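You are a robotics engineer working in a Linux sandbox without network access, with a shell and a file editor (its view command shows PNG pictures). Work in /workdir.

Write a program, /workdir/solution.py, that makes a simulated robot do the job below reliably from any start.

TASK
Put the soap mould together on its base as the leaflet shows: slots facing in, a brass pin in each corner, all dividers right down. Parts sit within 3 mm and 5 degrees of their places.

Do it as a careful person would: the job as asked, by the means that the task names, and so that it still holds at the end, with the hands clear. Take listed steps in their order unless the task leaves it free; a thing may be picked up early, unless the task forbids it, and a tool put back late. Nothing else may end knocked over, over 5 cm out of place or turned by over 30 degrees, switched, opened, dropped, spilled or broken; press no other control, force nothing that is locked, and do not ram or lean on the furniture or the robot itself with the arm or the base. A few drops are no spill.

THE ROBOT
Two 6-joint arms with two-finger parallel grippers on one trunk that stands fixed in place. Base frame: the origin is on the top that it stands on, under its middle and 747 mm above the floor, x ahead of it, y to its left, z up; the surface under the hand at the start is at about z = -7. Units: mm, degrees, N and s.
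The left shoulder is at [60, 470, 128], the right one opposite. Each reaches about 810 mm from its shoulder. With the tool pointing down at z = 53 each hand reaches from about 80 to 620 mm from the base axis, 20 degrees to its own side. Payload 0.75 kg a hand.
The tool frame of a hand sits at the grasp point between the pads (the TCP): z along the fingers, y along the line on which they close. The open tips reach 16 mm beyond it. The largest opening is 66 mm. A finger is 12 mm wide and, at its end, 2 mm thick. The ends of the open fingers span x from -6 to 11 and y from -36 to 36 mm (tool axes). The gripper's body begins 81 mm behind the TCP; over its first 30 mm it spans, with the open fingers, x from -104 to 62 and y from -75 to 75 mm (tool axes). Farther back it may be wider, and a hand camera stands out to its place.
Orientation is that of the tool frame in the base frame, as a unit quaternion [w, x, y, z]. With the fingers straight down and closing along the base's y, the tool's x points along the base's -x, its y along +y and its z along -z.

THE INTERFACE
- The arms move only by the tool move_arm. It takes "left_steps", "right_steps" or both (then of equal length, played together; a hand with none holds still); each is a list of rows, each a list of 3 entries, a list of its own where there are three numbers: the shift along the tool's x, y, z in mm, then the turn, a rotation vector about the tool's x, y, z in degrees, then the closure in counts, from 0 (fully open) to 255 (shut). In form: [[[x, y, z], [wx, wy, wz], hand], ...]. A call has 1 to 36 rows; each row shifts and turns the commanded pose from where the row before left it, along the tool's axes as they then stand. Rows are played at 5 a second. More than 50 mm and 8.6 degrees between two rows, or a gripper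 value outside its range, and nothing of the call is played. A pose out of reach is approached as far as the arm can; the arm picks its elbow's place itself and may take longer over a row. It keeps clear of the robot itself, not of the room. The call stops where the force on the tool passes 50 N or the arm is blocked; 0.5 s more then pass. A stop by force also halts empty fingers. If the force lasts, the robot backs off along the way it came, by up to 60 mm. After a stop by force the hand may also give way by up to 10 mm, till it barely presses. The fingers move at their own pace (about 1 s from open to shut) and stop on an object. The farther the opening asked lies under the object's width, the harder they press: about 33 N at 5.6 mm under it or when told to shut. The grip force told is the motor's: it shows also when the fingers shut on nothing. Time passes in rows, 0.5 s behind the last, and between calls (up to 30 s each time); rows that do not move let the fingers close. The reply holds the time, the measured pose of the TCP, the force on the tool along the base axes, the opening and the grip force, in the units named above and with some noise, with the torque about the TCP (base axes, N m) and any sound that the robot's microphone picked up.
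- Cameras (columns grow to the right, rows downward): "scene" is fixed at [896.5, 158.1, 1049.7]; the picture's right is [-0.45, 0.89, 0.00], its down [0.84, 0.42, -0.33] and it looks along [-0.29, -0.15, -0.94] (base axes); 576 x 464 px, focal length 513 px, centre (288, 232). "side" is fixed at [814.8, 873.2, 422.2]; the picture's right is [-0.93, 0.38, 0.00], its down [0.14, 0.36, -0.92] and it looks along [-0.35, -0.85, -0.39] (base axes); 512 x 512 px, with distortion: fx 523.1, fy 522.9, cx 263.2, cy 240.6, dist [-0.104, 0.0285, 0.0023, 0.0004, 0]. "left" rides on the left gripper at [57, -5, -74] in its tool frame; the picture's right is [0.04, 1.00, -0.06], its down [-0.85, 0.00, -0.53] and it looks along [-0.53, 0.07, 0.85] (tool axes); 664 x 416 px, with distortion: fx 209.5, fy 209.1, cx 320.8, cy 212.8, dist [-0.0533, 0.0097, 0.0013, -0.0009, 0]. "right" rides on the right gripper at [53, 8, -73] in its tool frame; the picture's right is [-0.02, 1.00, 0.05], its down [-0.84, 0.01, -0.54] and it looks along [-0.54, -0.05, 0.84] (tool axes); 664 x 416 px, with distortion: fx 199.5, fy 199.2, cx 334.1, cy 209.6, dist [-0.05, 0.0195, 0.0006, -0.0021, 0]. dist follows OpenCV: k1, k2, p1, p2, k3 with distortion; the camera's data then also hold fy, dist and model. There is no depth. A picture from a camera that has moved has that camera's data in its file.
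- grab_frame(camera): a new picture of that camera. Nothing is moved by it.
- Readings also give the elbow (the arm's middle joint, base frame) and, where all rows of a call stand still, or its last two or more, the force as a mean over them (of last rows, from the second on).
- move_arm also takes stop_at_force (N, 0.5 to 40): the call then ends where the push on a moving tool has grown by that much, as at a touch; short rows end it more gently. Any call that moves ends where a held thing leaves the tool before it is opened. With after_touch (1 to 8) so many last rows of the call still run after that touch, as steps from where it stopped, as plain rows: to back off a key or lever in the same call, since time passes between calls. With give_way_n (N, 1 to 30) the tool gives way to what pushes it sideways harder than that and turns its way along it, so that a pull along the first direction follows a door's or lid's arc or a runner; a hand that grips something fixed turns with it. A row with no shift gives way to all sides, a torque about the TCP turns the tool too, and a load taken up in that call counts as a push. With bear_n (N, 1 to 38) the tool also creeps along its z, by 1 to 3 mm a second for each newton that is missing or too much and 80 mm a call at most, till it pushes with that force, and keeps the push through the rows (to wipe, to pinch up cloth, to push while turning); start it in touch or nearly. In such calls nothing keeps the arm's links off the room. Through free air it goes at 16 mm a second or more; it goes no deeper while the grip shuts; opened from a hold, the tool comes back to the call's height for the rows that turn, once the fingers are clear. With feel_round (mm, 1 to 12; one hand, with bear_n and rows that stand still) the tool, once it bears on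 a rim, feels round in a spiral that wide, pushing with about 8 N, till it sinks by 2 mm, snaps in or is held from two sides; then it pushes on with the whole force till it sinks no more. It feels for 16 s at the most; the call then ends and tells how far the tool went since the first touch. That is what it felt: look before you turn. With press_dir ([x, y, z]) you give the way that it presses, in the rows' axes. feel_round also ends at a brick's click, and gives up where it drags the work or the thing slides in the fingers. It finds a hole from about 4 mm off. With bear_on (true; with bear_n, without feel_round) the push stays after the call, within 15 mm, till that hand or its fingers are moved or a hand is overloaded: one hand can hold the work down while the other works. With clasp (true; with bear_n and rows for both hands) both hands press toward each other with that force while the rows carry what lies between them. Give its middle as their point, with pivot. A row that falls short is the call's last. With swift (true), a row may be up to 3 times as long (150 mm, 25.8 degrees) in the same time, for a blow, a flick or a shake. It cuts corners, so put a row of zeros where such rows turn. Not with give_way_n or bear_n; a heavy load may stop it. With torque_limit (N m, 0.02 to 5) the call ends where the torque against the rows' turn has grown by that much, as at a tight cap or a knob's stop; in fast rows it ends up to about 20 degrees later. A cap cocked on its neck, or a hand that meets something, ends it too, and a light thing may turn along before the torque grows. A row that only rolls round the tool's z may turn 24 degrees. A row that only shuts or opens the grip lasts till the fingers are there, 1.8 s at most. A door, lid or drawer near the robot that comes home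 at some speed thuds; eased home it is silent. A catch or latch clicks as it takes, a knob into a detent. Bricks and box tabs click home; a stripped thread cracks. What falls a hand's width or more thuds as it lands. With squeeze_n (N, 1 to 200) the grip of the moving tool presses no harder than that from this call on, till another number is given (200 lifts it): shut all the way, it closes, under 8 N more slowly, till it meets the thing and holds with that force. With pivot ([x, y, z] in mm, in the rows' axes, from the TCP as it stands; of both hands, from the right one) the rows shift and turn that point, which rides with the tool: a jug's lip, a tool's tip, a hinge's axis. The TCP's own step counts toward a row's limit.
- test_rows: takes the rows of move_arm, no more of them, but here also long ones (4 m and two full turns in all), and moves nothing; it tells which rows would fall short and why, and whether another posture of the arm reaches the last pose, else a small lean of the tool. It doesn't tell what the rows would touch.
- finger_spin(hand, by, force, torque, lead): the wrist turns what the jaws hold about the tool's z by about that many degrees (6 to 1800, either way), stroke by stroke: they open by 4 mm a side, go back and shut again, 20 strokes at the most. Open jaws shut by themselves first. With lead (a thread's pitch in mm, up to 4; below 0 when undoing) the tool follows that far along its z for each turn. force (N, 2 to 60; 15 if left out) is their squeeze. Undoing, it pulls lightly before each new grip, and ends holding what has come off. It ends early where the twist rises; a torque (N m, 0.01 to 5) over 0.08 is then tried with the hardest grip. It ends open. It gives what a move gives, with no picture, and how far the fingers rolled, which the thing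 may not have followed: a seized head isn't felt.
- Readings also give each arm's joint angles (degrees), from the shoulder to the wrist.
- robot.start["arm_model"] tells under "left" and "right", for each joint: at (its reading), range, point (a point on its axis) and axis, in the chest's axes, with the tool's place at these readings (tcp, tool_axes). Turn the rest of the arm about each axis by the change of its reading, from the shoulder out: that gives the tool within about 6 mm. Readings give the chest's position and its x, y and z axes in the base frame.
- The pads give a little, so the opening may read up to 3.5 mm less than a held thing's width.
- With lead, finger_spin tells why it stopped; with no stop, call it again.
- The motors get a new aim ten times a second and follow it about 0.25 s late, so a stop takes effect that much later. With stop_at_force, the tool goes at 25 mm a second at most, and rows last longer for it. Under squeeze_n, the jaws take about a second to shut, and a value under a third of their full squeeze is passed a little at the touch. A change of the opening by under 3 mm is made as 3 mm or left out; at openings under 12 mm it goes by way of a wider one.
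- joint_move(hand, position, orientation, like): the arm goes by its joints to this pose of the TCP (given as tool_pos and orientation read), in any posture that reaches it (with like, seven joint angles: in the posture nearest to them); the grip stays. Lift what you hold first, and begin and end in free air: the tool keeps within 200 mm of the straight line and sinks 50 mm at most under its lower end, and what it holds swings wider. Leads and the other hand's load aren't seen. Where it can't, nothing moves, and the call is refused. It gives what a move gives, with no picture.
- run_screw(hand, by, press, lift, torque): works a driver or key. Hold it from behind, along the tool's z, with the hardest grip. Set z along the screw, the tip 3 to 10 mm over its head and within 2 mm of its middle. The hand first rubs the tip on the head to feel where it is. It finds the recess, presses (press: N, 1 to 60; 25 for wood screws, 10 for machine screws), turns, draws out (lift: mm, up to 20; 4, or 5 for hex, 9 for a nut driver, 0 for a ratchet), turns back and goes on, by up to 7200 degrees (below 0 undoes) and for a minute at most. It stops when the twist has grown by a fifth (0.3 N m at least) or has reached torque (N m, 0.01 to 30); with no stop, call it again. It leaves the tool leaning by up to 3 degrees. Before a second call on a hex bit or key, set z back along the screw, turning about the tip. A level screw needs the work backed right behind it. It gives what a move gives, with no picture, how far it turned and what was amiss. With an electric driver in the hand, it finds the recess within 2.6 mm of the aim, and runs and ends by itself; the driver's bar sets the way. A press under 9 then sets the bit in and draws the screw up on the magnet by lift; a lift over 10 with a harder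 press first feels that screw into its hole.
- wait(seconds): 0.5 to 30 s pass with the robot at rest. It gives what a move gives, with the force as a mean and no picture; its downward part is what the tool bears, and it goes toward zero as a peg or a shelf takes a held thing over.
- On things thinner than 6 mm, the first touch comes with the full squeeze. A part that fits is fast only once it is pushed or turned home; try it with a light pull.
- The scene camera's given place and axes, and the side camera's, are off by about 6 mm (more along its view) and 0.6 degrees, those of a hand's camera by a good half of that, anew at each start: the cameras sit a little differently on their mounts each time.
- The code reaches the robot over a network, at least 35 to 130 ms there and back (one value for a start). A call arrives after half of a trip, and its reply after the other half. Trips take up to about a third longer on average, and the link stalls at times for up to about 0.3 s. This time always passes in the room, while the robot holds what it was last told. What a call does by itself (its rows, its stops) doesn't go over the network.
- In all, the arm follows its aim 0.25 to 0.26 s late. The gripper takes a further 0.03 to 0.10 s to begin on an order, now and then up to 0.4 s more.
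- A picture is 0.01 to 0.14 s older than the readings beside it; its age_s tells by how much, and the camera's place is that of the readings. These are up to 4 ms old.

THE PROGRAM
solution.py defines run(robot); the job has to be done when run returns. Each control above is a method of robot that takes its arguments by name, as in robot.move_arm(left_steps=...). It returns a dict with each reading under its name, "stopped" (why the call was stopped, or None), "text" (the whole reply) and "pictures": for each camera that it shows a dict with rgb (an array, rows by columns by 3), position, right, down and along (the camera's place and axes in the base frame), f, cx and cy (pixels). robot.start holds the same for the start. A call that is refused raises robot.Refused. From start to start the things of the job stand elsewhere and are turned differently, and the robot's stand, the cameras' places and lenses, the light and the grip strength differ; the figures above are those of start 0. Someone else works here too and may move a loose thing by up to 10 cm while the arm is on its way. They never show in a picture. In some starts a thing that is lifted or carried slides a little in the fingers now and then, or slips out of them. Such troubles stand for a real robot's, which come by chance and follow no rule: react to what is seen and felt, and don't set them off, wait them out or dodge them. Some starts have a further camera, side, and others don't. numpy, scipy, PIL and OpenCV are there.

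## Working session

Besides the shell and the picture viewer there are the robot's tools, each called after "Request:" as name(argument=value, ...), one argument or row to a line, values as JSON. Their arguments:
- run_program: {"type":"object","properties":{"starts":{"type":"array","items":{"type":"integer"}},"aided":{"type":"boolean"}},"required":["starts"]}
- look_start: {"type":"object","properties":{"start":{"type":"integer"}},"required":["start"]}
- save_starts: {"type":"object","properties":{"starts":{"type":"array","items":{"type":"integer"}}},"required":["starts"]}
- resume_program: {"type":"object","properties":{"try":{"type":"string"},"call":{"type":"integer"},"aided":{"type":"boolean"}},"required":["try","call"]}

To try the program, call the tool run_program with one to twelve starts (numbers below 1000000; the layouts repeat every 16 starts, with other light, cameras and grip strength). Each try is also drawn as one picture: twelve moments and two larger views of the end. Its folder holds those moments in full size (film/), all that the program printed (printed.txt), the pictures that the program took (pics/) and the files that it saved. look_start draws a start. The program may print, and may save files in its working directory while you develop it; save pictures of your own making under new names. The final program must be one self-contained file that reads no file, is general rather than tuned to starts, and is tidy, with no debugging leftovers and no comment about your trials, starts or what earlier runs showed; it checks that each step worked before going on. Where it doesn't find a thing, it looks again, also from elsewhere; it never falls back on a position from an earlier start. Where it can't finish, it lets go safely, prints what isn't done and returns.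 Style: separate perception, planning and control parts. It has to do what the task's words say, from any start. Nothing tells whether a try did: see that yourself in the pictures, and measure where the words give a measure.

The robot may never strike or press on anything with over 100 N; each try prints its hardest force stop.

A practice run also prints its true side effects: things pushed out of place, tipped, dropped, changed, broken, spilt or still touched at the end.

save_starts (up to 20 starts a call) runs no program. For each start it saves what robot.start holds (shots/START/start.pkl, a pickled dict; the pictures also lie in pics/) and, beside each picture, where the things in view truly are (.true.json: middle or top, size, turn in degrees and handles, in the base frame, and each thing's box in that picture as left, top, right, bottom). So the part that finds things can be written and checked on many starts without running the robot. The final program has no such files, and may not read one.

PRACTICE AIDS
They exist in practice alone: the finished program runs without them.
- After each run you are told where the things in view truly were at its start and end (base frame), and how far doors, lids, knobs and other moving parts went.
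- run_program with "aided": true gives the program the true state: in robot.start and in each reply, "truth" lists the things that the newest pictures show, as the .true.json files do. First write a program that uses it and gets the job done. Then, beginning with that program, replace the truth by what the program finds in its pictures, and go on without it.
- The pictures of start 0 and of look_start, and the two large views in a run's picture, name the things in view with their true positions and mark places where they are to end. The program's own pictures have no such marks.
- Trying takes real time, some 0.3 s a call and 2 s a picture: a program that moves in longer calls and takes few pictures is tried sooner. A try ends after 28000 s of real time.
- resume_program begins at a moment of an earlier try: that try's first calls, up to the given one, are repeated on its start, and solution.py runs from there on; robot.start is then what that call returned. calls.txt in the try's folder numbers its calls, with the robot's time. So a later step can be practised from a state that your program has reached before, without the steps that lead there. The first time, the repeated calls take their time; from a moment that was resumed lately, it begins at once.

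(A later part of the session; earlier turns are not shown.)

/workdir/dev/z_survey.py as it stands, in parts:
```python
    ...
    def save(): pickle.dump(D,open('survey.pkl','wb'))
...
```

```bash
cd /workdir && grep -v ' \. aim' runs/023_start17/log.txt | cut -c1-180 | sed -n 120,215p
```

```text
 261   515     dist [220, 353] q [-38.4 34.6 52.0 0.1 93.5 63.1]
 263   515   o046 ev 0.54 0.55 d [0.9 -0.1 -1.0 -0.0 0.3 0.0] r 3 1 rel [-0.3 1.3 66.9 0.3 0.0 0.0]
 263   515   ENTER [0.0 0.0] 1
 266   517    o047 ev 0.61 0.55 d [0.2 -0.1 -0.3 -0.2 0.0 0.0] r 3 1 rel [1.0 2.2 56.6 0.3 -0.0 -0.0]
 271   522    o048 ev 0.55 0.51 d [0.1 0.1 -0.2 0.0 -0.2 0.0] r 2 1 rel [0.9 1.6 40.4 0.1 -0.3 -0.0]
 271   522   WORK_DOWN
 279   534   PRESS_HOME
 280   538    press -4.00 moved [0.1 -0.0 0.0]
 282   538    o049 ev 0.49 0.45 d [-0.3 -0.2 -0.6 0.0 0.0 -0.0] r 2 1 rel [-0.4 0.0 -0.6 -0.0 0.0 0.0]
 286   542   o050 ev 0.83 0.52 d [-0.5 -0.2 1.0 -0.0 -0.0 0.0] r 3 1 rel [0.3 -0.5 0.4 0.0 -0.0 0.0]
 287   549 FETCH pin
 287   549  PICK cost 0.4
 287   549   PICK left pin@[565.5 285.5 44.7] g(pad[0.0 0.0 61.4] z[0.5 0.0 -0.9] x[-0.9 0.0 -0.5] w17.4)
 289   558    o051 ev 0.58 0.74 d [0.0 0.0 0.0 0.1 0.0 -0.0] r 0
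 291   560    o052 ev 0.68 0.70 d [0.0 -0.1 0.1 0.0 -0.1 -0.0] r 0
 294   564    TAKE pin@[565.7 285.5 44.9] g(pad[0.0 0.0 61.4] z[0.5 0.0 -0.9] x[-0.9 0.0 -0.5] w17.4)
 295   565      width 15.40 inhand [0.2 0.0 1.3 0.0 -0.1 0.0]
 297   568    o053 ev 0.75 0.81 d [-0.1 -0.2 0.0 0.4 -0.7 -0.1] r 0
 297   568 DELIVER left
 297   568  INSERT left seat(pin -121,74)
 298   574   POST_WATCHER left seat(pin -121,74)
 299   580     dist [199, 286] q [-32.9 43.5 40.9 1.1 66.8 -1.4]
 301   580   o054 ev 0.66 0.56 d [0.6 0.0 -1.2 0.2 0.3 -0.0] r 1 1 rel [0.3 -1.7 66.8 -0.5 -0.1 -0.0]
 301   580   ENTER [0.0 0.0] 1
 307   586    o055 ev 0.68 0.55 d [-0.0 0.1 0.1 0.2 0.4 -0.0] r 1 1 rel [0.2 1.1 56.1 -0.3 -0.0 -0.0]
 312   591    o056 ev 0.68 0.53 d [0.2 -0.1 -0.7 -0.1 -0.7 0.1] r 1 1 rel [0.4 0.1 37.8 0.6 -0.2 0.0]
 312   591   WORK_DOWN
 319   598    o057 ev 0.71 0.49 d [-0.4 -0.1 0.9 -0.9 1.6 0.3] r 2 1 rel [-3.6 -0.3 32.9 -1.4 1.4 0.0]
 325   605    o058 ev 0.63 0.50 d [-0.3 -0.0 0.9 -0.2 1.6 0.1] r 3 2 rel [-1.3 -0.6 32.3 -1.6 0.8 0.0]
 331   611    o059 ev 0.58 0.46 d [-0.2 0.1 0.2 0.2 1.1 -0.1] r 3 2 rel [-0.5 -0.9 35.7 -0.9 0.3 0.0]
 338   619    o060 ev 0.76 0.53 d [0.0 0.1 -0.3 0.4 1.3 -0.1] r 2 1 rel [-0.6 -0.9 36.9 -1.3 0.3 0.0]
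 346   629    o061 ev 0.82 0.48 d [-0.2 -0.0 0.2 0.1 0.9 -0.0] r 2 3 rel [-1.1 -0.3 31.5 -1.0 0.5 0.0]
 353   637    o062 ev 0.82 0.50 d [-0.1 0.1 -0.1 -0.1 0.9 0.1] r 2 4 rel [-1.3 -0.2 31.1 -0.8 0.6 0.0]
 356   642     failed
 359   644   o063 ev 0.72 0.53 d [-0.3 -0.1 -0.1 0.3 5.1 -0.1] r 2 1 rel [0.7 -0.6 59.1 -2.8 0.6 0.0]
 359   644   ENTER [0.0 0.0] -1
 359   644    TROUBLE the pin has turned in the fingers
 361   649 TAKE_STOCK
 364   660  FOLLOW_STANDS 
 364   660    moved ev 0.43 0.93 0.76
 370   679  FIND_MISSING 
 370   679  o064 missing []
 370   679   known: bb(511,24,19;0) wb(528,-289,5;0) pb(474,304,19;0) lw(441,38,52;1) lw(581,10,52;1) sw(487,-90,53;0) sw(534,138,52;0) ld(530,-290,31;0) cd(378,299,39;0) cd(507,30
 370   679 DELIVER left
 370   679  INSERT left seat(pin -121,74)
 372   692   POST_WATCHER left seat(pin -121,74) 90
 373   698     dist [186, 236] q [-32.8 32.5 65.8 2.0 40.2 -2.6]
 375   698   o065 ev 0.76 0.40 d [-0.1 0.2 0.1 5.5 0.1 6.5] r 2 0 rel [-2.6 -1.3 66.1 -0.4 0.2 -0.0]
 375   698   POST_WATCHER left seat(pin -121,74)
 376   700     dist [188, 235] q [-32.8 32.5 65.8 2.0 40.2 -2.6]
 378   700   o066 ev 0.77 0.41 d [0.1 0.0 -0.1 0.1 -0.2 0.0] r 2 0 rel [-2.7 -1.6 66.3 -0.1 0.2 -0.0]
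 378   700   ENTER [0.0 1.4] 1
 382   704    o067 ev 0.75 0.38 d [0.1 -0.2 -0.4 -0.2 -0.2 0.1] r 2 1 rel [-0.1 1.1 57.4 0.1 0.3 0.0]
 388   711    o068 ev 0.70 0.40 d [0.1 -0.0 -0.0 -0.2 -0.8 0.1] r 2 1 rel [1.0 0.5 39.0 0.7 -0.2 0.0]
 388   711   WORK_DOWN
 394   717    o069 ev 0.73 0.41 d [0.1 0.0 -0.2 0.1 0.2 -0.0] r 2 1 rel [-0.1 -0.3 39.6 -0.5 -0.0 0.0]
 401   724    o070 ev 0.58 0.31 d [-0.2 -0.0 0.2 -0.2 1.6 0.1] r 2 1 rel [0.8 -0.9 37.6 -1.3 0.3 -0.0]
 408   732    o071 ev 0.71 0.38 d [-0.1 0.1 0.2 0.1 2.1 -0.1] r 3 1 rel [-2.0 -1.9 42.3 -1.8 0.3 -0.0]
 416   741    o072 ev 0.66 0.37 d [0.1 -0.1 -0.6 -0.0 2.2 -0.0] r 2 1 rel [-2.9 -2.5 39.7 -2.3 0.2 0.0]
 424   750    o073 ev 0.60 0.35 d [0.1 0.0 -0.1 0.0 1.9 -0.1] r 3 1 rel [-4.1 -1.9 38.3 -1.9 0.1 0.0]
 431   758    o074 ev 0.82 0.44 d [-0.6 0.1 1.4 -0.1 2.4 0.0] r 3 1 rel [-0.5 -2.1 45.5 -2.2 0.2 0.0]
 436   766     failed
 439   768   o075 ev 0.73 0.54 d [-0.4 -0.0 1.1 0.3 1.1 -0.2] r 4 1 rel [-0.3 2.6 57.7 0.2 -1.4 0.0]
 439   768   ENTER [0.0 -1.4] -1
 439   768    TROUBLE the pin has turned in the fingers
 441   772 TAKE_STOCK
 444   784  FOLLOW_STANDS 
 444   784    moved ev 0.40 0.93 0.77
 452   813  FIND_MISSING 
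 452   813  o076 missing []
 452   813   known: bb(512,25,19;0) wb(528,-289,5;0) pb(474,304,19;0) lw(443,39,52;1) lw(582,10,52;1) sw(489,-89,53;0) sw(536,138,53;0) ld(530,-290,31;0) cd(378,298,39;0) cd(507,30
 452   813 DELIVER left
 452   813  INSERT left seat(pin -121,74)
 454   826   POST_WATCHER left seat(pin -121,74) 90
 455   831     dist [177, 332] q [-45.3 45.3 47.3 49.2 66.8 -74.3]
 457   831   o077 ev 0.92 0.63 d [0.7 0.3 -0.9 4.4 0.4 3.2] r 2 1 rel [-0.9 -0.3 68.9 -0.4 -0.5 -0.0]
 457   831   POST_WATCHER left seat(pin -121,74)
 458   837     dist [177, 344] q [-45.3 45.3 47.3 49.2 66.8 -74.3]
 460   837   o078 ev 0.88 0.44 d [0.2 -0.0 -0.3 -0.1 -0.2 0.0] r 2 1 rel [-1.4 -1.2 69.1 -0.2 -0.3 -0.0]
 460   837   ENTER [0.0 0.0] 1
 465   841    o079 ev 0.88 0.43 d [-0.6 -0.1 0.7 -0.2 0.6 0.1] r 2 1 rel [0.0 0.2 56.4 -0.4 -0.2 0.0]
 470   846    o080 ev 0.87 0.43 d [0.1 0.0 -0.2 -0.0 0.2 0.0] r 2 1 rel [-1.0 -0.9 36.5 -0.1 -0.3 0.0]
 470   846   WORK_DOWN
 476   852    o081 ev 0.88 0.41 d [-0.1 0.0 -0.0 -0.0 0.3 0.0] r 2 2 rel [-0.6 -1.5 38.3 -0.5 -0.3 -0.0]
 482   858    o082 ev 0.86 0.42 d [0.0 -0.0 0.2 -0.0 -1.2 -0.0] r 2 1 rel [-1.5 0.2 41.8 0.9 0.9 -0.0]
 490   868    o083 ev 0.87 0.40 d [0.6 -0.0 -1.4 -0.2 -0.1 0.1] r 2 2 rel [-0.2 0.6 34.5 0.1 0.1 0.0]
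 497   875    o084 ev 0.55 0.28 d [-0.5 0.0 0.0 0.1 1.8 -0.1] r 2 2 rel [-0.4 0.1 37.9 -1.3 -1.1 -0.0]
 497   875    TROUBLE the base is not seen where it should be
 499   880 TAKE_STOCK
 502   891  FOLLOW_STANDS 
 502   891    moved ev 0.33 0.93 0.66
 509   918  FIND_MISSING 
 509   918  o085 missing []
 509   918   known: bb(513,25,19;0) wb(528,-289,5;0) pb(474,304,19;0) lw(443,39,52;1) lw(582,10,52;1) sw(488,-89,53;0) sw(537,138,53;0) ld(530,-290,31;0) cd(378,298,39;1) cd(506,30
 509   918 DELIVER left
 509   918  INSERT left seat(pin -121,74)
```

```bash
cd /workdir && cat dev/zoom.py; cat mont.py; python - <<'E'
from PIL import Image
import glob
fs=[f'runs/023_start17/o{n:03d}.jpg' for n in (40,41,42,50)]
ims=[Image.open(f) for f in fs]
print([i.size for i in ims])
W=max(i.size[0] for i in ims);H=sum(i.size[1] for i in ims)
m=Image.new('RGB',(W,H));y=0
for i in ims: m.paste(i,(0,y));y+=i.size[1]
m.thumbnail((1700,1700));m.save('v/a.png')
E
```

```text
# python zoom.py run radius scale n n n : crops round the subject of looks, raw and overlaid
from snap import *
run='/workdir/runs/'+sys.argv[1]; r,sc=int(sys.argv[2]),int(sys.argv[3]); ims=[]
for n in map(int,sys.argv[4:]):
    job,arms,anchors,subject,a,k,calls=replay(run,n); keep=[]
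    o0=job.eyes.outlines
    def o(*x): keep[:]=o0(*x); return keep[:]
    job.eyes.outlines=o; print(n,np.round(job.eyes.watch(arms,anchors,subject,*a,**k),2).tolist(),to_twist(subject.node.local))
    for ol in (keep*2)[:2]:
        c=ol.view.project(subject.node.centre[None])[0]
        ims+=[around(cv2.resize(ol.view.rgb[...,::-1].astype(np.uint8),None,fx=sc,fy=sc,interpolation=cv2.INTER_CUBIC),c,r,sc),around(draw(ol,sc),c,r,sc)]
sheet(ims,4)
import sys,cv2,numpy as np
out=sys.argv[1]; cols=int(sys.argv[2]); sc=float(sys.argv[3]); fs=sys.argv[4:]
ims=[]
for f in fs:
    im=cv2.imread(f); im=cv2.resize(im,None,fx=sc,fy=sc,interpolation=cv2.INTER_CUBIC if sc>1 else cv2.INTER_AREA)
    cv2.putText(im,'/'.join(f.split('/')[-3:]).replace('/pics',''),(5,15),0,0.45,(0,255,255),1); ims.append(im)
H=max(i.shape[0] for i in ims);W=max(i.shape[1] for i in ims)
ims=[cv2.copyMakeBorder(i,0,H-i.shape[0],0,W-i.shape[1],0) for i in ims]
while len(ims)%cols: ims.append(ims[0]*0)
cv2.imwrite(out,np.vstack([np.hstack(ims[i:i+cols]) for i in range(0,len(ims),cols)]))
[(2656, 832), (2656, 832), (2656, 832), (2656, 832)]
```

View /workdir/v/a.png

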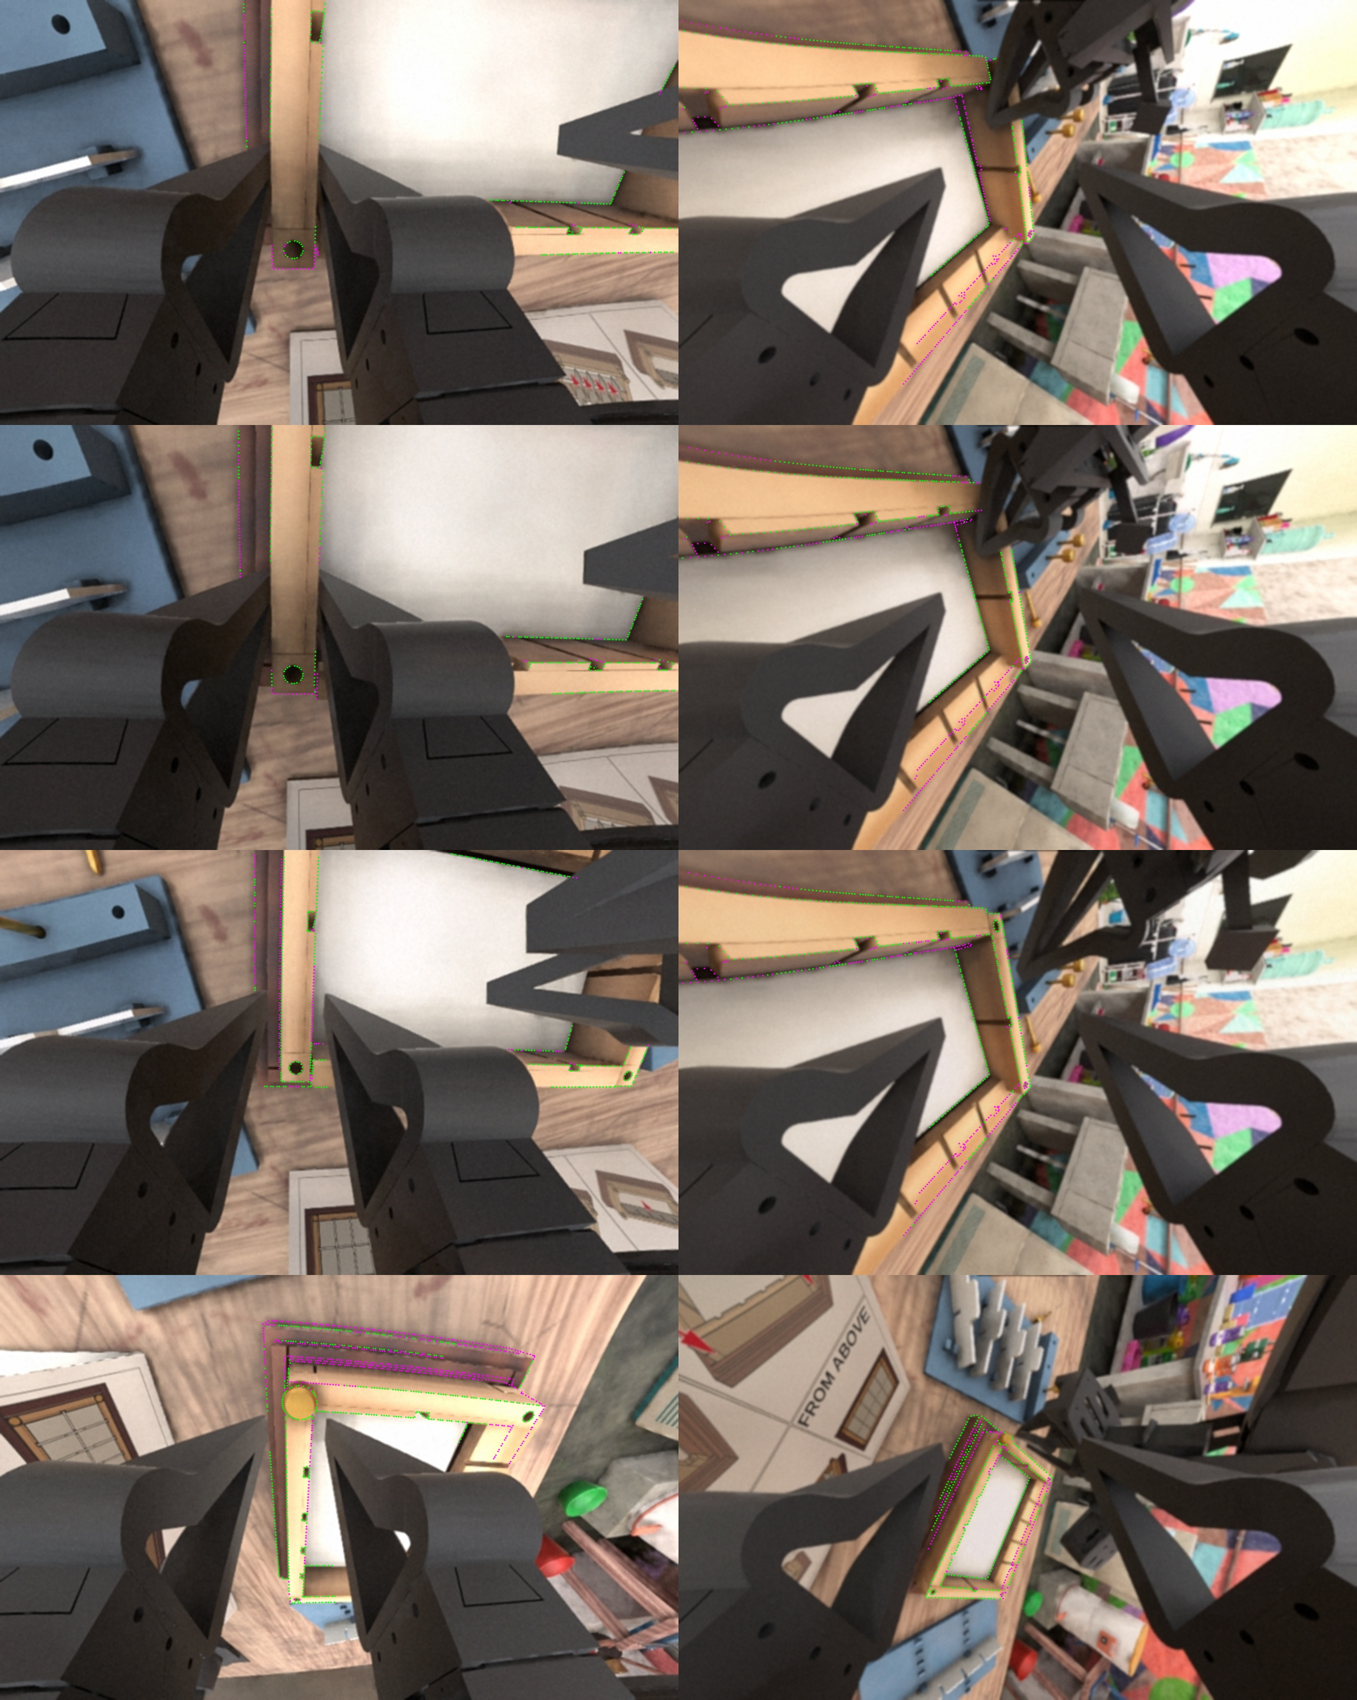

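```bash
cd /workdir && cat > dev/ov.py <<'E'
# python dev/ov.py run n n n : stack of overlays
import sys
from PIL import Image
fs=[f'/workdir/runs/{sys.argv[1]}/o{int(n):03d}.jpg' for n in sys.argv[2:]]
ims=[Image.open(f) for f in fs]
W=max(i.size[0] for i in ims);H=sum(i.size[1] for i in ims)
m=Image.new('RGB',(W,H));y=0
for i in ims: m.paste(i,(0,y));y+=i.size[1]
m.thumbnail((1500,1600));m.save('/workdir/v/a.png')
E
python dev/ov.py 023_start17 24 25 26; awk '$1>=146 && $1<=182' runs/023_start17/log.txt | cut -c1-200
```

```text
 146   322     dist [169, 262] q [44.9 38.3 53.9 -8.1 80.8 57.9]
 148   322   o023 ev 0.52 0.82 d [-0.1 -0.1 0.2 0.1 -0.1 0.1] r 1 2 rel [-0.4 -8.3 49.4 1.0 -1.0 -0.2]
 148   322   ENTER [0.0 0.0] 1
 149   325    . aim [-1.8 -1.4 28.5] err [-0.9 -0.3 -10.8 -0.5 0.7 0.2]
 150   326    . aim [-1.8 -1.4 28.5] err [-0.7 -1.1 -8.0 -0.9 0.4 -0.2]
 151   328    . aim [-1.8 -1.4 28.5] err [-0.9 -0.7 -8.0 -0.3 0.4 -0.2]
 152   329    . aim [-1.8 -1.4 28.5] err [1.3 -1.1 -3.3 -0.4 0.1 0.2]
 154   329    o024 ev 0.56 0.82 d [0.0 -0.0 -0.1 0.3 0.0 -0.2] r 1 2 rel [-1.4 -2.7 25.7 -0.7 3.0 0.0]
 155   331    . aim [-2.0 -1.3 28.5] err [-1.0 -0.5 -4.4 -0.2 0.4 -0.2]
 156   332    . aim [-2.0 -1.3 28.5] err [0.0 -0.0 1.5 -0.2 0.2 0.1]
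 158   332    o025 ev 0.56 0.82 d [0.0 -0.1 -0.0 0.1 0.1 -0.0] r 1 2 rel [-1.7 -1.4 30.1 -0.3 2.9 -0.1]
 159   334    . aim [-1.8 -1.4 21.5] err [-1.5 1.3 -2.5 0.0 -0.0 0.1]
 160   336    . aim [3.2 -2.1 21.5] err [-2.2 0.6 -3.0 -0.3 0.3 0.1]
 161   337    . aim [3.7 -1.9 21.5] err [-0.7 0.8 -1.2 0.1 -0.0 0.2]
 162   339    . aim [3.0 -1.9 17.5] err [-0.2 0.5 -0.7 0.1 -0.1 0.1]
 163   340    . aim [0.5 -1.8 12.7] err [0.3 1.4 2.7 0.4 -0.4 0.2]
 164   342    . aim [0.2 -2.2 8.5] err [-0.7 1.9 2.4 0.5 -0.4 0.0]
 166   342    o026 ev 0.54 0.56 d [0.1 -0.1 -0.0 -0.6 -3.6 0.4] r 1 2 rel [2.0 0.1 11.3 1.1 -4.0 -0.4]
 166   342     failed
 167   344   . aim [2.0 0.1 29.5] err [-0.1 -1.2 -3.4 -0.2 0.3 -0.2]
 169   344   o027 ev 0.48 0.56 d [0.2 0.0 -0.1 -0.3 -0.6 0.0] r 1 2 rel [2.0 -1.2 26.6 1.2 -4.3 -0.6]
 169   344   ENTER [0.0 0.0] -1
 170   346    . aim [1.3 -1.1 28.5] err [-1.1 -0.3 -3.1 -0.2 0.2 -0.1]
 171   347    . aim [1.3 -1.1 28.5] err [0.6 -0.0 0.2 -0.1 -0.2 0.0]
 173   347    o028 ev 0.51 0.61 d [-0.1 -0.0 0.1 0.0 0.1 0.0] r 1 2 rel [1.9 -1.4 28.9 -0.2 -3.0 -0.1]
 174   349    . aim [1.3 -1.2 21.5] err [0.4 0.3 2.0 0.2 -0.1 0.2]
 175   350    . aim [-3.2 -1.3 21.5] err [1.0 -0.3 -1.5 -0.0 0.1 0.1]
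 176   352    . aim [-3.4 -1.0 17.5] err [0.9 0.3 -1.7 0.1 -0.2 -0.1]
 177   354    . aim [-0.6 -1.3 12.2] err [0.6 2.0 -0.4 0.3 -0.1 -0.1]
 178   355    . aim [-0.5 -2.3 8.5] err [0.5 -0.3 -0.2 -0.2 0.1 -0.2]
 180   355    o029 ev 0.53 0.58 d [-0.7 0.1 0.3 -0.2 0.1 -0.1] r 1 2 rel [-0.5 -2.2 8.2 0.0 0.2 -0.2]
 180   355   WORK_DOWN
 181   357    . aim [-0.3 -1.4 2.6] err [-1.0 1.0 -1.9 0.0 0.0 -0.2]
 182   358    . aim [0.5 -1.0 -3.0] err [-0.6 1.0 2.9 0.1 -0.2 0.0]
 182   358   PRESS_HOME
```

View /workdir/v/a.png

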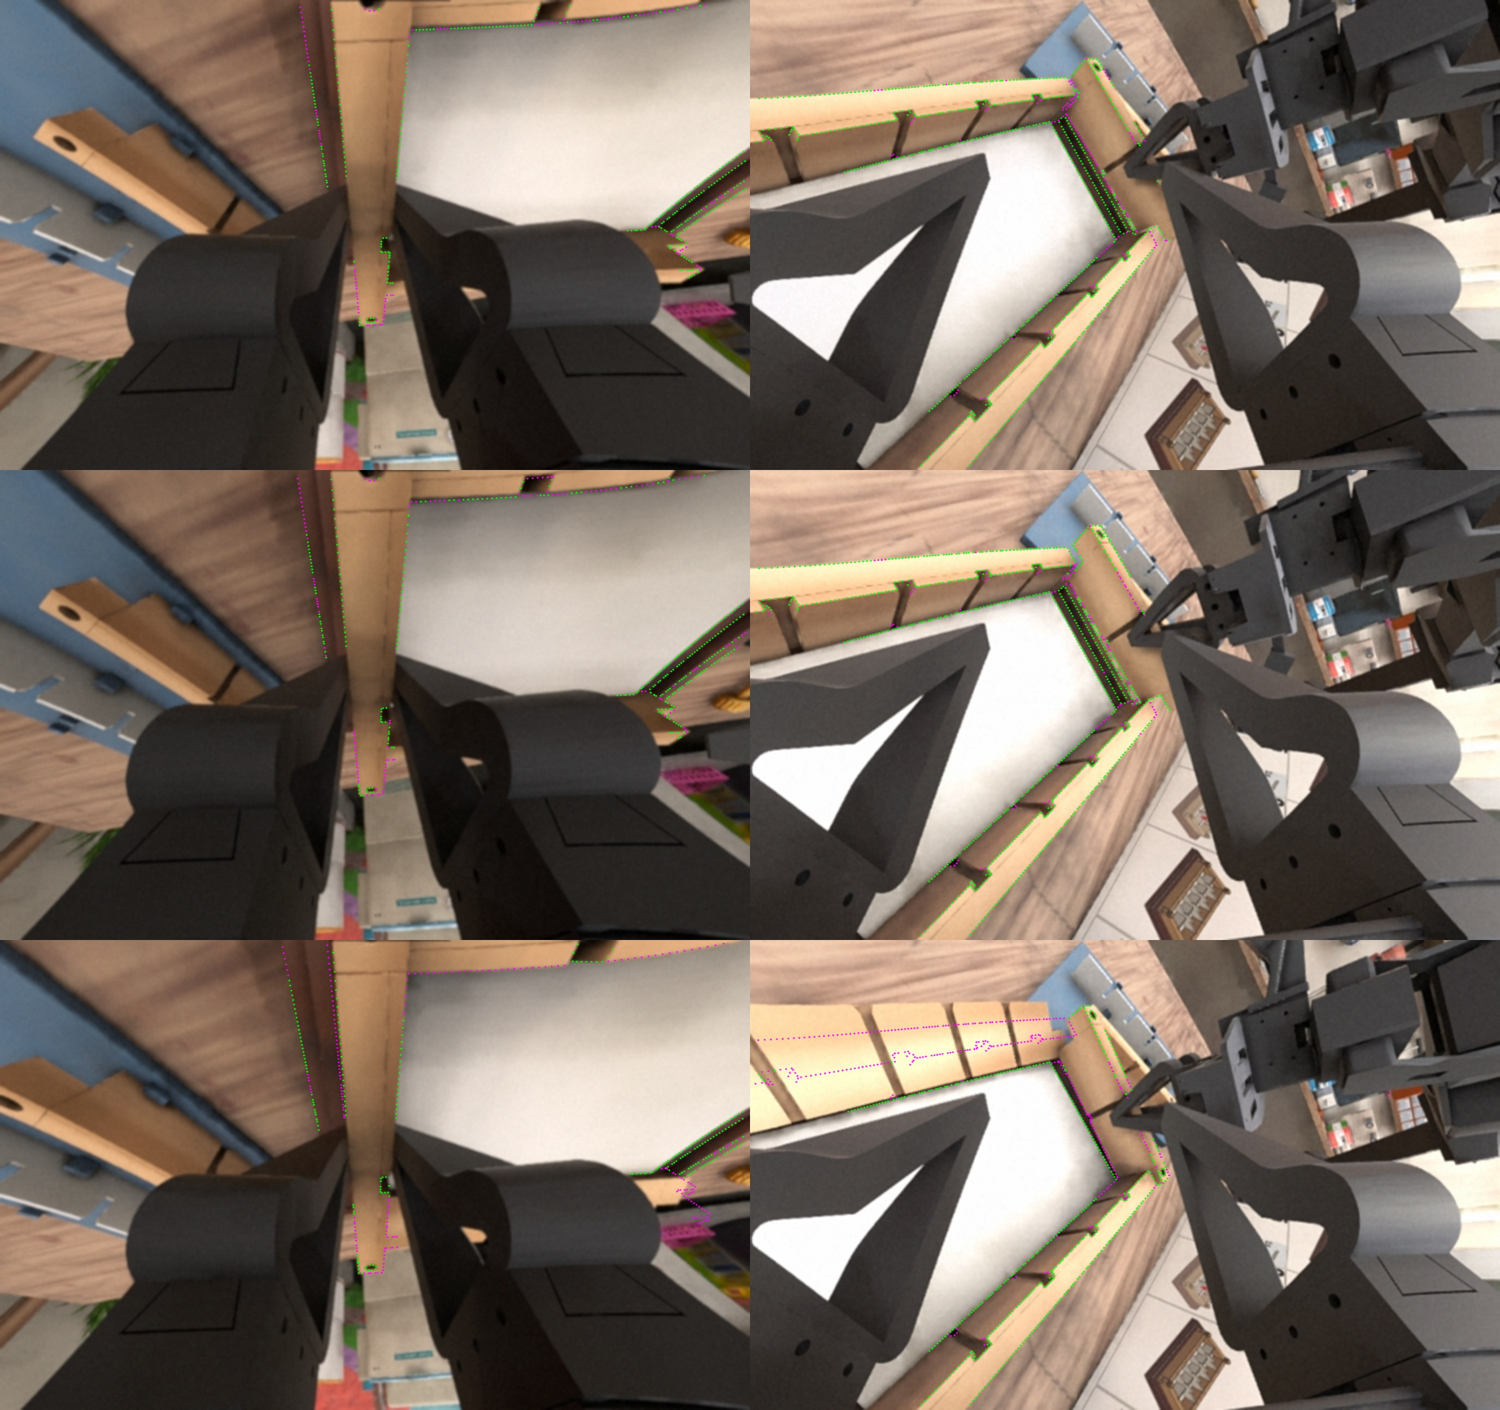

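```bash
cd /workdir
for s in 16 18 20 21 22 25 26; do echo "== $s"; grep -E 'TROUBLE|!!|fit |END|REPAIR|PUSH_DOWN|failed|PUT_DOWN|SCRAPE|moved [a-z]{2,} |INSERT' runs/023_start$s/log.txt | grep -v 'moved ev' | awk '/INSERT/{h=$0;next}{if(h){print h;h=""};print}' | uniq -c -f2 | cut -c1-330; done
```

```text
== 16
      1  373   692  INSERT right seat(pin -121,-74)
      1  387   714     failed
      1  485   859  INSERT right seat(long divider 0,0)
      1  525   924 REPAIR seat(long divider 0,0)
      1  533   940    fit ld[1.0 0.1 0.6]
      1  688  1184  INSERT left seat(cross divider 68,0)
      1  728  1260   fit lw[1.0 0.2 0.7] lw[0.4 0.0 0.6] sw[0.2 0.9 1.0] sw[0.6 -0.1 0.3] pp[1.2 0.3 0.0] pp[0.7 0.7 0.0] pp[0.7 1.5 0.0] pp[1.9 -0.0 0.0] ld[0.2 0.3 0.1] cd[1.0 0.5 0.4] cd[0.8 0.8 0.4] cd[1.0 0.6 0.2] cd[0.9 1.3 0.5]
      1  729  1267 END cpu 190 lw[1.0 0.2 0.7] lw[0.4 0.0 0.6] sw[0.2 0.9 1.0] sw[0.6 -0.1 0.3] pp[1.2 0.3 0.0] pp[0.7 0.7 0.0] pp[0.7 1.5 0.0] pp[1.9 -0.0 0.0] ld[0.2 0.3 0.1] cd[1.0 0.5 0.4] cd[0.8 0.8 0.4] cd[1.0 0.6 0.2] cd[0.9 1.3 0.5]
== 18
      1  333   661  INSERT left seat(pin 121,-74)
      1  384   745 PUT_DOWN left [220.0 290.0 -1.8]/-150/0
      1  576  1105  INSERT left seat(cross divider 68,0)
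      1  598  1136     failed
      1  601  1138    TROUBLE the left arm cannot go straight there
      1  814  1556  INSERT right seat(cross divider 23,0)
      1  858  1632   fit lw[1.0 1.4 0.5] lw[0.0 0.4 0.3] sw[0.5 0.9 0.3] sw[0.8 0.4 0.2] pp[0.3 0.0 0.0] pp[0.3 0.1 0.0] pp[0.6 1.0 0.0] pp[0.3 1.1 0.0] ld[1.1 0.7 3.4] cd[2.1 0.7 2.4] cd[1.0 0.4 0.5] cd[1.1 0.8 0.4] cd[0.7 1.1 0.6]
      1  859  1640 END cpu 208 lw[1.0 1.4 0.5] lw[0.0 0.4 0.3] sw[0.5 0.9 0.3] sw[0.8 0.4 0.2] pp[0.3 0.0 0.0] pp[0.3 0.1 0.0] pp[0.6 1.0 0.0] pp[0.3 1.1 0.0] ld[1.1 0.7 3.4] cd[2.1 0.7 2.4] cd[1.0 0.4 0.5] cd[1.1 0.8 0.4] cd[0.7 1.1 0.6]
== 20
      1  659  1193  INSERT right seat(cross divider 68,0)
      1  705  1272   fit lw[1.0 -0.2 0.7] lw[1.1 0.3 0.3] sw[0.5 0.7 0.5] sw[0.2 1.0 0.5] pp[0.9 0.2 0.0] pp[0.7 1.2 0.0] pp[0.4 -0.0 0.0] pp[0.7 0.2 0.0] ld[0.8 1.0 0.7] cd[2.0 2.5 1.7] cd[0.7 0.1 1.0] cd[0.5 1.5 0.8] cd[0.8 1.0 1.3]
      1  706  1279 END cpu 170 lw[1.0 -0.2 0.7] lw[1.1 0.3 0.3] sw[0.5 0.7 0.5] sw[0.2 1.0 0.5] pp[0.9 0.2 0.0] pp[0.7 1.2 0.0] pp[0.4 -0.0 0.0] pp[0.7 0.2 0.0] ld[0.8 1.0 0.7] cd[2.0 2.5 1.7] cd[0.7 0.1 1.0] cd[0.5 1.5 0.8] cd[0.8 1.0 1.3]
== 21
      1   48   166   TROUBLE the base is not seen where it should be
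      1  365   740  INSERT left seat(pin 121,74)
      4  379   766     failed
      1  419   803   TROUBLE the pin does not go in
      1  430   836  INSERT left seat(pin 121,74)
      1  438   860    TROUBLE the pin has turned in the fingers
      1  449   893  INSERT left seat(pin -121,74)
      2  495   974    TROUBLE the pin is not seen where it should be
      1  529  1076 PUT_DOWN left [260.0 330.0 -3.1]/120/0
      1  565  1149  INSERT right seat(pin 121,74)
      4  578  1173     failed
      1  608  1200   TROUBLE the pin does not go in
      1  676  1329  INSERT right seat(long divider 0,0)
      1  718  1393 REPAIR seat(long divider 0,0)
      1  728  1423    fit ld[2.6 1.2 5.7]
      1  728  1423  PUSH_DOWN right seat(long divider 0,0) [49.7 3.4 52.9]/-90/156
      1  747  1471    fit ld[2.3 1.0 6.0]
      1  747  1471 REPAIR seat(long divider 0,0)
      1  755  1487    fit ld[2.5 1.1 6.3]
      1  755  1487  PUSH_DOWN right seat(long divider 0,0) [49.7 3.4 52.9]/-90/156
      1  774  1536    fit ld[2.6 1.2 5.9]
      1  885  1708  INSERT left seat(cross divider -23,0)
      1  916  1766    TROUBLE the cross divider is not seen where it should be
      1  966  1871  INSERT left seat(cross divider -68,0)
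      1  996  1913   !! left hand out of reach, approached as far as the arm can: row 1 (row 1: the arm is stretched; short by 0.0 mm and 3.0 degrees)
      1 1008  1942   fit lw[0.9 2.1 1.1] lw[0.4 0.6 0.1] sw[0.6 -0.1 0.3] sw[0.4 0.1 0.2] pp[1.2 0.6 0.0] pp[0.9 0.3 0.0] pp[0.6 0.2 0.0] pp[0.5 0.3 0.0] ld[2.4 1.8 6.0] cd[2.0 1.4 2.1] cd[0.8 0.2 0.5] cd[0.7 0.1 0.4] cd[0.4 0.1 0.4]
      1 1009  1949 END cpu 260 lw[0.9 2.1 1.1] lw[0.4 0.6 0.1] sw[0.6 -0.1 0.3] sw[0.4 0.1 0.2] pp[1.2 0.6 0.0] pp[0.9 0.3 0.0] pp[0.6 0.2 0.0] pp[0.5 0.3 0.0] ld[2.4 1.8 6.0] cd[2.0 1.4 2.1] cd[0.8 0.2 0.5] cd[0.7 0.1 0.4] cd[0.4 0.1 0.4]
== 22
      1   55   161 PUT_DOWN left [188.9 232.0 -6.5]/-150/83
      1 1822  3176  INSERT left seat(cross divider -68,0)
      1 1838  3199     failed
      1 1879  3254    !! stopped in row 7 (left hand): the held thing left the tool; the commanded pose is now the measured one
      1 1879  3254    TROUBLE the left arm stopped: stopped in row 7 (left hand): the held thing left the tool; the commanded pose is now the measured one
      1 1902  3306  INSERT left seat(cross divider -23,0)
      1 1944  3384   fit lw[0.8 0.5 0.8] lw[0.8 0.6 0.3] sw[0.4 0.1 0.3] sw[0.8 0.3 0.8] pp[0.7 0.8 0.0] pp[0.7 0.6 0.0] pp[0.7 0.7 0.0] pp[0.5 1.4 0.0] ld[1.2 0.6 3.7] cd[1.6 0.2 3.2] cd[0.9 0.8 0.2] cd[1.1 1.0 0.5] cd[1.2 1.1 0.5]
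      1 1945  3391 END cpu 282 lw[0.8 0.5 0.8] lw[0.8 0.6 0.3] sw[0.4 0.1 0.3] sw[0.8 0.3 0.8] pp[0.7 0.8 0.0] pp[0.7 0.6 0.0] pp[0.7 0.7 0.0] pp[0.5 1.4 0.0] ld[1.2 0.6 3.7] cd[1.6 0.2 3.2] cd[0.9 0.8 0.2] cd[1.1 1.0 0.5] cd[1.2 1.1 0.5]
== 25
      1  346   637  INSERT left seat(pin -121,-74)
      1  385   705 PUT_DOWN left [220.0 270.0 -7.1]/0/0
      1  397   737  TROUBLE the cross divider is not seen where it should be
      1  412   780    TROUBLE the pin is not seen where it should be
      1  568  1043  INSERT left seat(cross divider 68,0)
      1  604  1101     TROUBLE the cross divider is not between the fingers
      1  688  1258  INSERT right seat(cross divider -68,0)
      2  755  1355     failed
      1  848  1503   fit lw[2.6 0.4 0.9] lw[0.7 0.6 1.0] sw[2.0 1.6 1.1] sw[0.5 0.9 0.9] pp[0.7 -0.0 0.0] pp[2.7 -0.8 0.0] pp[1.5 -2.8 0.0] pp[1.7 -0.6 0.0] ld[1.5 1.6 1.1] cd[1.6 1.1 0.3] cd[1.6 1.4 2.7] cd[1.0 0.4 1.2] cd[1.5 0.3 0.9]
      1  849  1510 END cpu 221 lw[2.6 0.4 0.9] lw[0.7 0.6 1.0] sw[2.0 1.6 1.1] sw[0.5 0.9 0.9] pp[0.7 -0.0 0.0] pp[2.7 -0.8 0.0] pp[1.5 -2.8 0.0] pp[1.7 -0.6 0.0] ld[1.5 1.6 1.1] cd[1.6 1.1 0.3] cd[1.6 1.4 2.7] cd[1.0 0.4 1.2] cd[1.5 0.3 0.9]
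== 26
      1  274   551  INSERT right seat(pin -121,74)
      1  318   626  PUT_DOWN left [186.4 270.0 -1.3]/180/83
      1  710  1308  INSERT right seat(cross divider 68,0)
      1  749  1378   fit lw[0.6 0.3 0.1] lw[0.7 0.3 0.8] sw[0.9 1.0 0.5] sw[0.6 -0.1 0.3] pp[0.6 0.6 0.0] pp[0.6 0.5 0.0] pp[0.7 0.9 0.0] pp[0.8 1.5 0.0] ld[0.8 0.8 2.7] cd[1.4 1.5 0.8] cd[0.4 0.6 0.4] cd[1.2 0.6 1.9] cd[1.0 1.2 0.9]
      1  750  1385 END cpu 190 lw[0.6 0.3 0.1] lw[0.7 0.3 0.8] sw[0.9 1.0 0.5] sw[0.6 -0.1 0.3] pp[0.6 0.6 0.0] pp[0.6 0.5 0.0] pp[0.7 0.9 0.0] pp[0.8 1.5 0.0] ld[0.8 0.8 2.7] cd[1.4 1.5 0.8] cd[0.4 0.6 0.4] cd[1.2 0.6 1.9] cd[1.0 1.2 0.9]
```

```bash
cd /workdir && ls runs/023_start21 | grep -v -E '^(o|s|job|views|before)[0-9]'; cat runs/023_start21/printed.txt | tail; cat src/b_models.py | sed -n 1,150p
```

```text
calls.txt
film
film.png
joints.pkl
log.txt
pics
printed.txt
solution.py
Not done: a long divider may not sit right

# ======================================================================================================
# Models: the mould's parts at their nominal size, the hand and the arm
# ======================================================================================================

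BASE, WALL_BOARD, PIN_BOARD, LEAFLET = 'base', 'wall board', 'pin board', 'leaflet'
LONG_WALL, SHORT_WALL, PIN = 'long wall', 'short wall', 'pin'
LONG_DIVIDER, CROSS_DIVIDER = 'long divider', 'cross divider'
WALLS, DIVIDERS = (LONG_WALL, SHORT_WALL), (LONG_DIVIDER, CROSS_DIVIDER)

# A part's frame lies under its middle, x along it and z up; a wall's slots face +y.
# The frames of the base and the boards lie on the face that the walls stand on.
THICKNESS = {BASE: 32.7, WALL_BOARD: 12.0, PIN_BOARD: 12.0, LEAFLET: 0.0}
SLOTS = 45.2 * np.array([-1.5, -0.5, 0.5, 1.5])
WALL_TOP, LUG_TOP, LINER_TOP = 46.0, 22.5, 5.0
PIN_NECK, PIN_TOP, HEAD_RADIUS = 57.3, 71.0, 9.1
HEAD_MIDDLE = (PIN_NECK + PIN_TOP) / 2
LEAFLET_SLOPE = 63.0
PIN_STOCK = np.array([(95, y, 0.5) for y in (-75, -25, 25, 75)])

# Half the length, half the thickness and the height of each flat part's top face.
SLABS = {LONG_WALL: (112.7, 8, WALL_TOP), SHORT_WALL: (82, 8, WALL_TOP),
         LONG_DIVIDER: (116.2, 2, 40.7), CROSS_DIVIDER: (69.4, 2, 40.5)}

# The places of the parts on the base, as x, y, z and heading, in the leaflet's order.
SEATS = {
    LONG_WALL: [(0, -74, 0.5, 0), (0, 74, 0.5, 180)],
    SHORT_WALL: [(121, 0, 0.8, 90), (-121, 0, 0.8, -90)],
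    PIN: [(x, y, WALL_TOP + 1.7 - PIN_NECK, 0) for x in (-121, 121) for y in (-74, 74)],
    LONG_DIVIDER: [(0, 0, LINER_TOP + 0.5, 0)],
    CROSS_DIVIDER: [(x, 0, LINER_TOP + 1, 90) for x in SLOTS],
}

# How far over its place a part first meets what guides it, and the kind of part that this guide is.
ENTRY = {LONG_WALL: 7.3, SHORT_WALL: LUG_TOP, PIN: 55.0, LONG_DIVIDER: 41.0, CROSS_DIVIDER: 40.5}
GUIDE = {LONG_WALL: None, SHORT_WALL: LONG_WALL, PIN: SHORT_WALL, LONG_DIVIDER: SHORT_WALL, CROSS_DIVIDER: LONG_WALL}


def hole(x, y, z):
    return cone(x, y, (z - 1, z + 0.05), (3.7, 3.7), HOLE, 12)


def comb(half, slots, y, z, mouth, material):
    """The teeth that remain between upright slots with flared mouths."""
    teeth = []
    for a, b in itertools.pairwise([None, *slots, None]):
        left = [(-half, z[1]), (-half, z[0])] if a is None else [
            (a + 4.5, z[1]), (a + 2.6, z[1] - mouth), (a + 2.6, z[0])]
        right = [(half, z[0]), (half, z[1])] if b is None else [
            (b - 2.6, z[0]), (b - 2.6, z[1] - mouth), (b - 4.5, z[1])]
        teeth.append(prism(left + right, 'y', *y, material))
    return teeth


def wall_solids(body, end, slots, lug):
    solids = [box((-body, body), (-8, 4), (0, WALL_TOP), WOOD)] + comb(body, slots, (4, 8), (0, WALL_TOP), 6, WOOD)
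    for k in (1, -1):
        solids += [box((k * body, k * end), (-8, 8), lug, WOOD), hole(k * (end - 8), 0, lug[1])]
    return solids


def base_solids():
    solids = [box((-150, 150), (-100, 100), (2 - THICKNESS[BASE], 0), RED),
              box((-112.5, 112.5), (-65.5, 65.5), (-1, LINER_TOP), WHITE)]
    for k in (1, -1):
        for axis, foot, half in (('x', 83, 141), ('y', 130, 86)):
            rim = [(k * foot, 0), (k * (foot + 11), 0), (k * (foot + 11), 7.3), (k * (foot + 3), 7.3)]
            solids.append(prism(rim, axis, -half, half, RED))
    return solids + [hole(x, y, 0) for x, y, _, _ in SEATS[PIN]]


def leaflet_solids():
    """An A3 sheet that leans back from its foot edge, which runs along x."""
    depth, height = 297 * np.cos(np.radians(LEAFLET_SLOPE)), 297 * np.sin(np.radians(LEAFLET_SLOPE))
    return [prism([(a * depth, a * height), (a * depth + 3, a * height), (b * depth + 3, b * height),
                   (b * depth, b * height)], 'x', -210, 210, PAPER)
            for a, b in itertools.pairwise(np.linspace(0, 1, 15))]


class PinShape(Shape):
    """A pin. Seen from above, only its cap shows, as its sides then mirror what is behind them."""

    def __init__(self, scale):
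        rings = [(0, 1.2), (4, 2.8), (PIN_NECK, 2.8), (PIN_NECK, HEAD_RADIUS), (69.4, HEAD_RADIUS), (PIN_TOP, 7.5)]
        solids = [cone(0, 0, (a, b), (r, s), BRASS) for (a, r), (b, s) in itertools.pairwise(rings) if b > a]
        super().__init__(solids, scale)
        self.cap = Shape(solids[-1:], scale)

    def seen_from(self, eye):
        return self.cap if angle_between(eye - self.cap.centre, UP) < 39 else self


def make_shapes(scale):
    tab = [(-20, 40.5), (20, 40.5), (20, 54.5), (16, 58.5), (-16, 58.5), (-20, 54.5)]
    solids = {
        BASE: base_solids(),
        WALL_BOARD: [box((-135, 135), (-115, 115), (-10.5, 0), BLUE)],
        PIN_BOARD: [box((-125, 125), (-95, 95), (-10.5, 0), BLUE), box((82, 108), (-90, 90), (0, 28.5), BLUE)]
        + [hole(x, y, 28.5) for x, y, _ in PIN_STOCK]
        + [box((x + 3 * k, x + 8 * k), (y - 6, y + 6), (0, 14), BLUE)
           for x, y, k in itertools.product((-100, -55, -10, 35), (-47, 47), (1, -1))],
        LONG_WALL: wall_solids(112.7, 129, SLOTS, (0, LUG_TOP)),
        SHORT_WALL: wall_solids(65.6, 82, [0], (LUG_TOP + 1, WALL_TOP)),
        LONG_DIVIDER: [box((-116.2, 116.2), (-2, 2), (0, 19.5), WHITE)]
        + comb(116.2, SLOTS, (-2, 2), (19.5, 40.7), 4.3, WHITE),
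        CROSS_DIVIDER: [box((k * 2.9, k * 69.4), (-2, 2), (0, 20), WHITE) for k in (1, -1)]
        + [box((-69.4, 69.4), (-2, 2), (20, 40.5), WHITE), prism(tab, 'y', -2, 2, WHITE)],
    }
    return {LEAFLET: Shape(leaflet_solids()), PIN: PinShape(scale)} | {kind: Shape(s, scale) for kind, s in solids.items()}


FULL_OPENING = 66.0
FINGERTIP = 14.5
PAD = np.array([3.4, 0.0, 8.5])
POINTING_DOWN = turn('y', 180)

# Balls (x, y, z, radius) that together cover a hand.
HAND_BALLS = np.array([(3.4, 0, 9, 7), (2, 0, -3, 11), (1, 0, -20, 17), (0, 0, -42, 30), (0, 0, -68, 36),
                       (0, 52, -93, 28), (0, -52, -93, 28), (0, 0, -105, 42), (54, 0, -84, 25), (-55, 0, -115, 34),
                       (-92, 0, -112, 28), (0, 0, -145, 44), (0, 0, -195, 44)])


def finger_solids(width, sections):
    """Both fingers, from cross-sections: z, the span in x and the span in y beyond the pad."""
    def ring(side, z, x, y):
        return [(x[i], side * (width / 2 + y[j]), z) for i, j in ((0, 0), (1, 0), (1, 1), (0, 1))]
    return [Solid(ring(side, *a), ring(side, *b), BLACK) for side in (1, -1) for a, b in itertools.pairwise(sections)]


@cache
def fingertip_shape(width):
    """The straight-edged ends of the fingers."""
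    return Shape(finger_solids(width, [(FINGERTIP, (-1.5, 8.3), (-0.5, 0.7)), (-40, (-19.6, 19.6), (4, 23.5))]))


def whole_fingers(width):
    return finger_solids(width, [(FINGERTIP, (-1.5, 8.3), (0, 1.5)), (-22, (-14, 16), (2, 16.5)),
                                 (-36, (-25, 26), (2, 23)), (-50, (-25, 26), (2, 27)), (-81, (-18, 18), (0, 32))])


def palm_solids():
    """The rail, the camera, the bracket across from it and the wrist."""
    rail = [(-20, -75), (20, -75), (33, -40), (33, 40), (20, 75), (-20, 75), (-33, 40), (-33, -40)]
    return [prism(rail, 'z', -106, -81, BLACK),
            prism([(30, -81), (44, -66), (66, -66), (74, -86), (60, -102), (30, -106)], 'y', -20, 20, BLACK),
            prism([(-30, -88), (-104, -93), (-116, -118), (-70, -148), (-30, -140)], 'y', -23, 23, BLACK),
            cone(0, 0, (-225, -100), (42, 42), BLACK, 8)]


@cache
```

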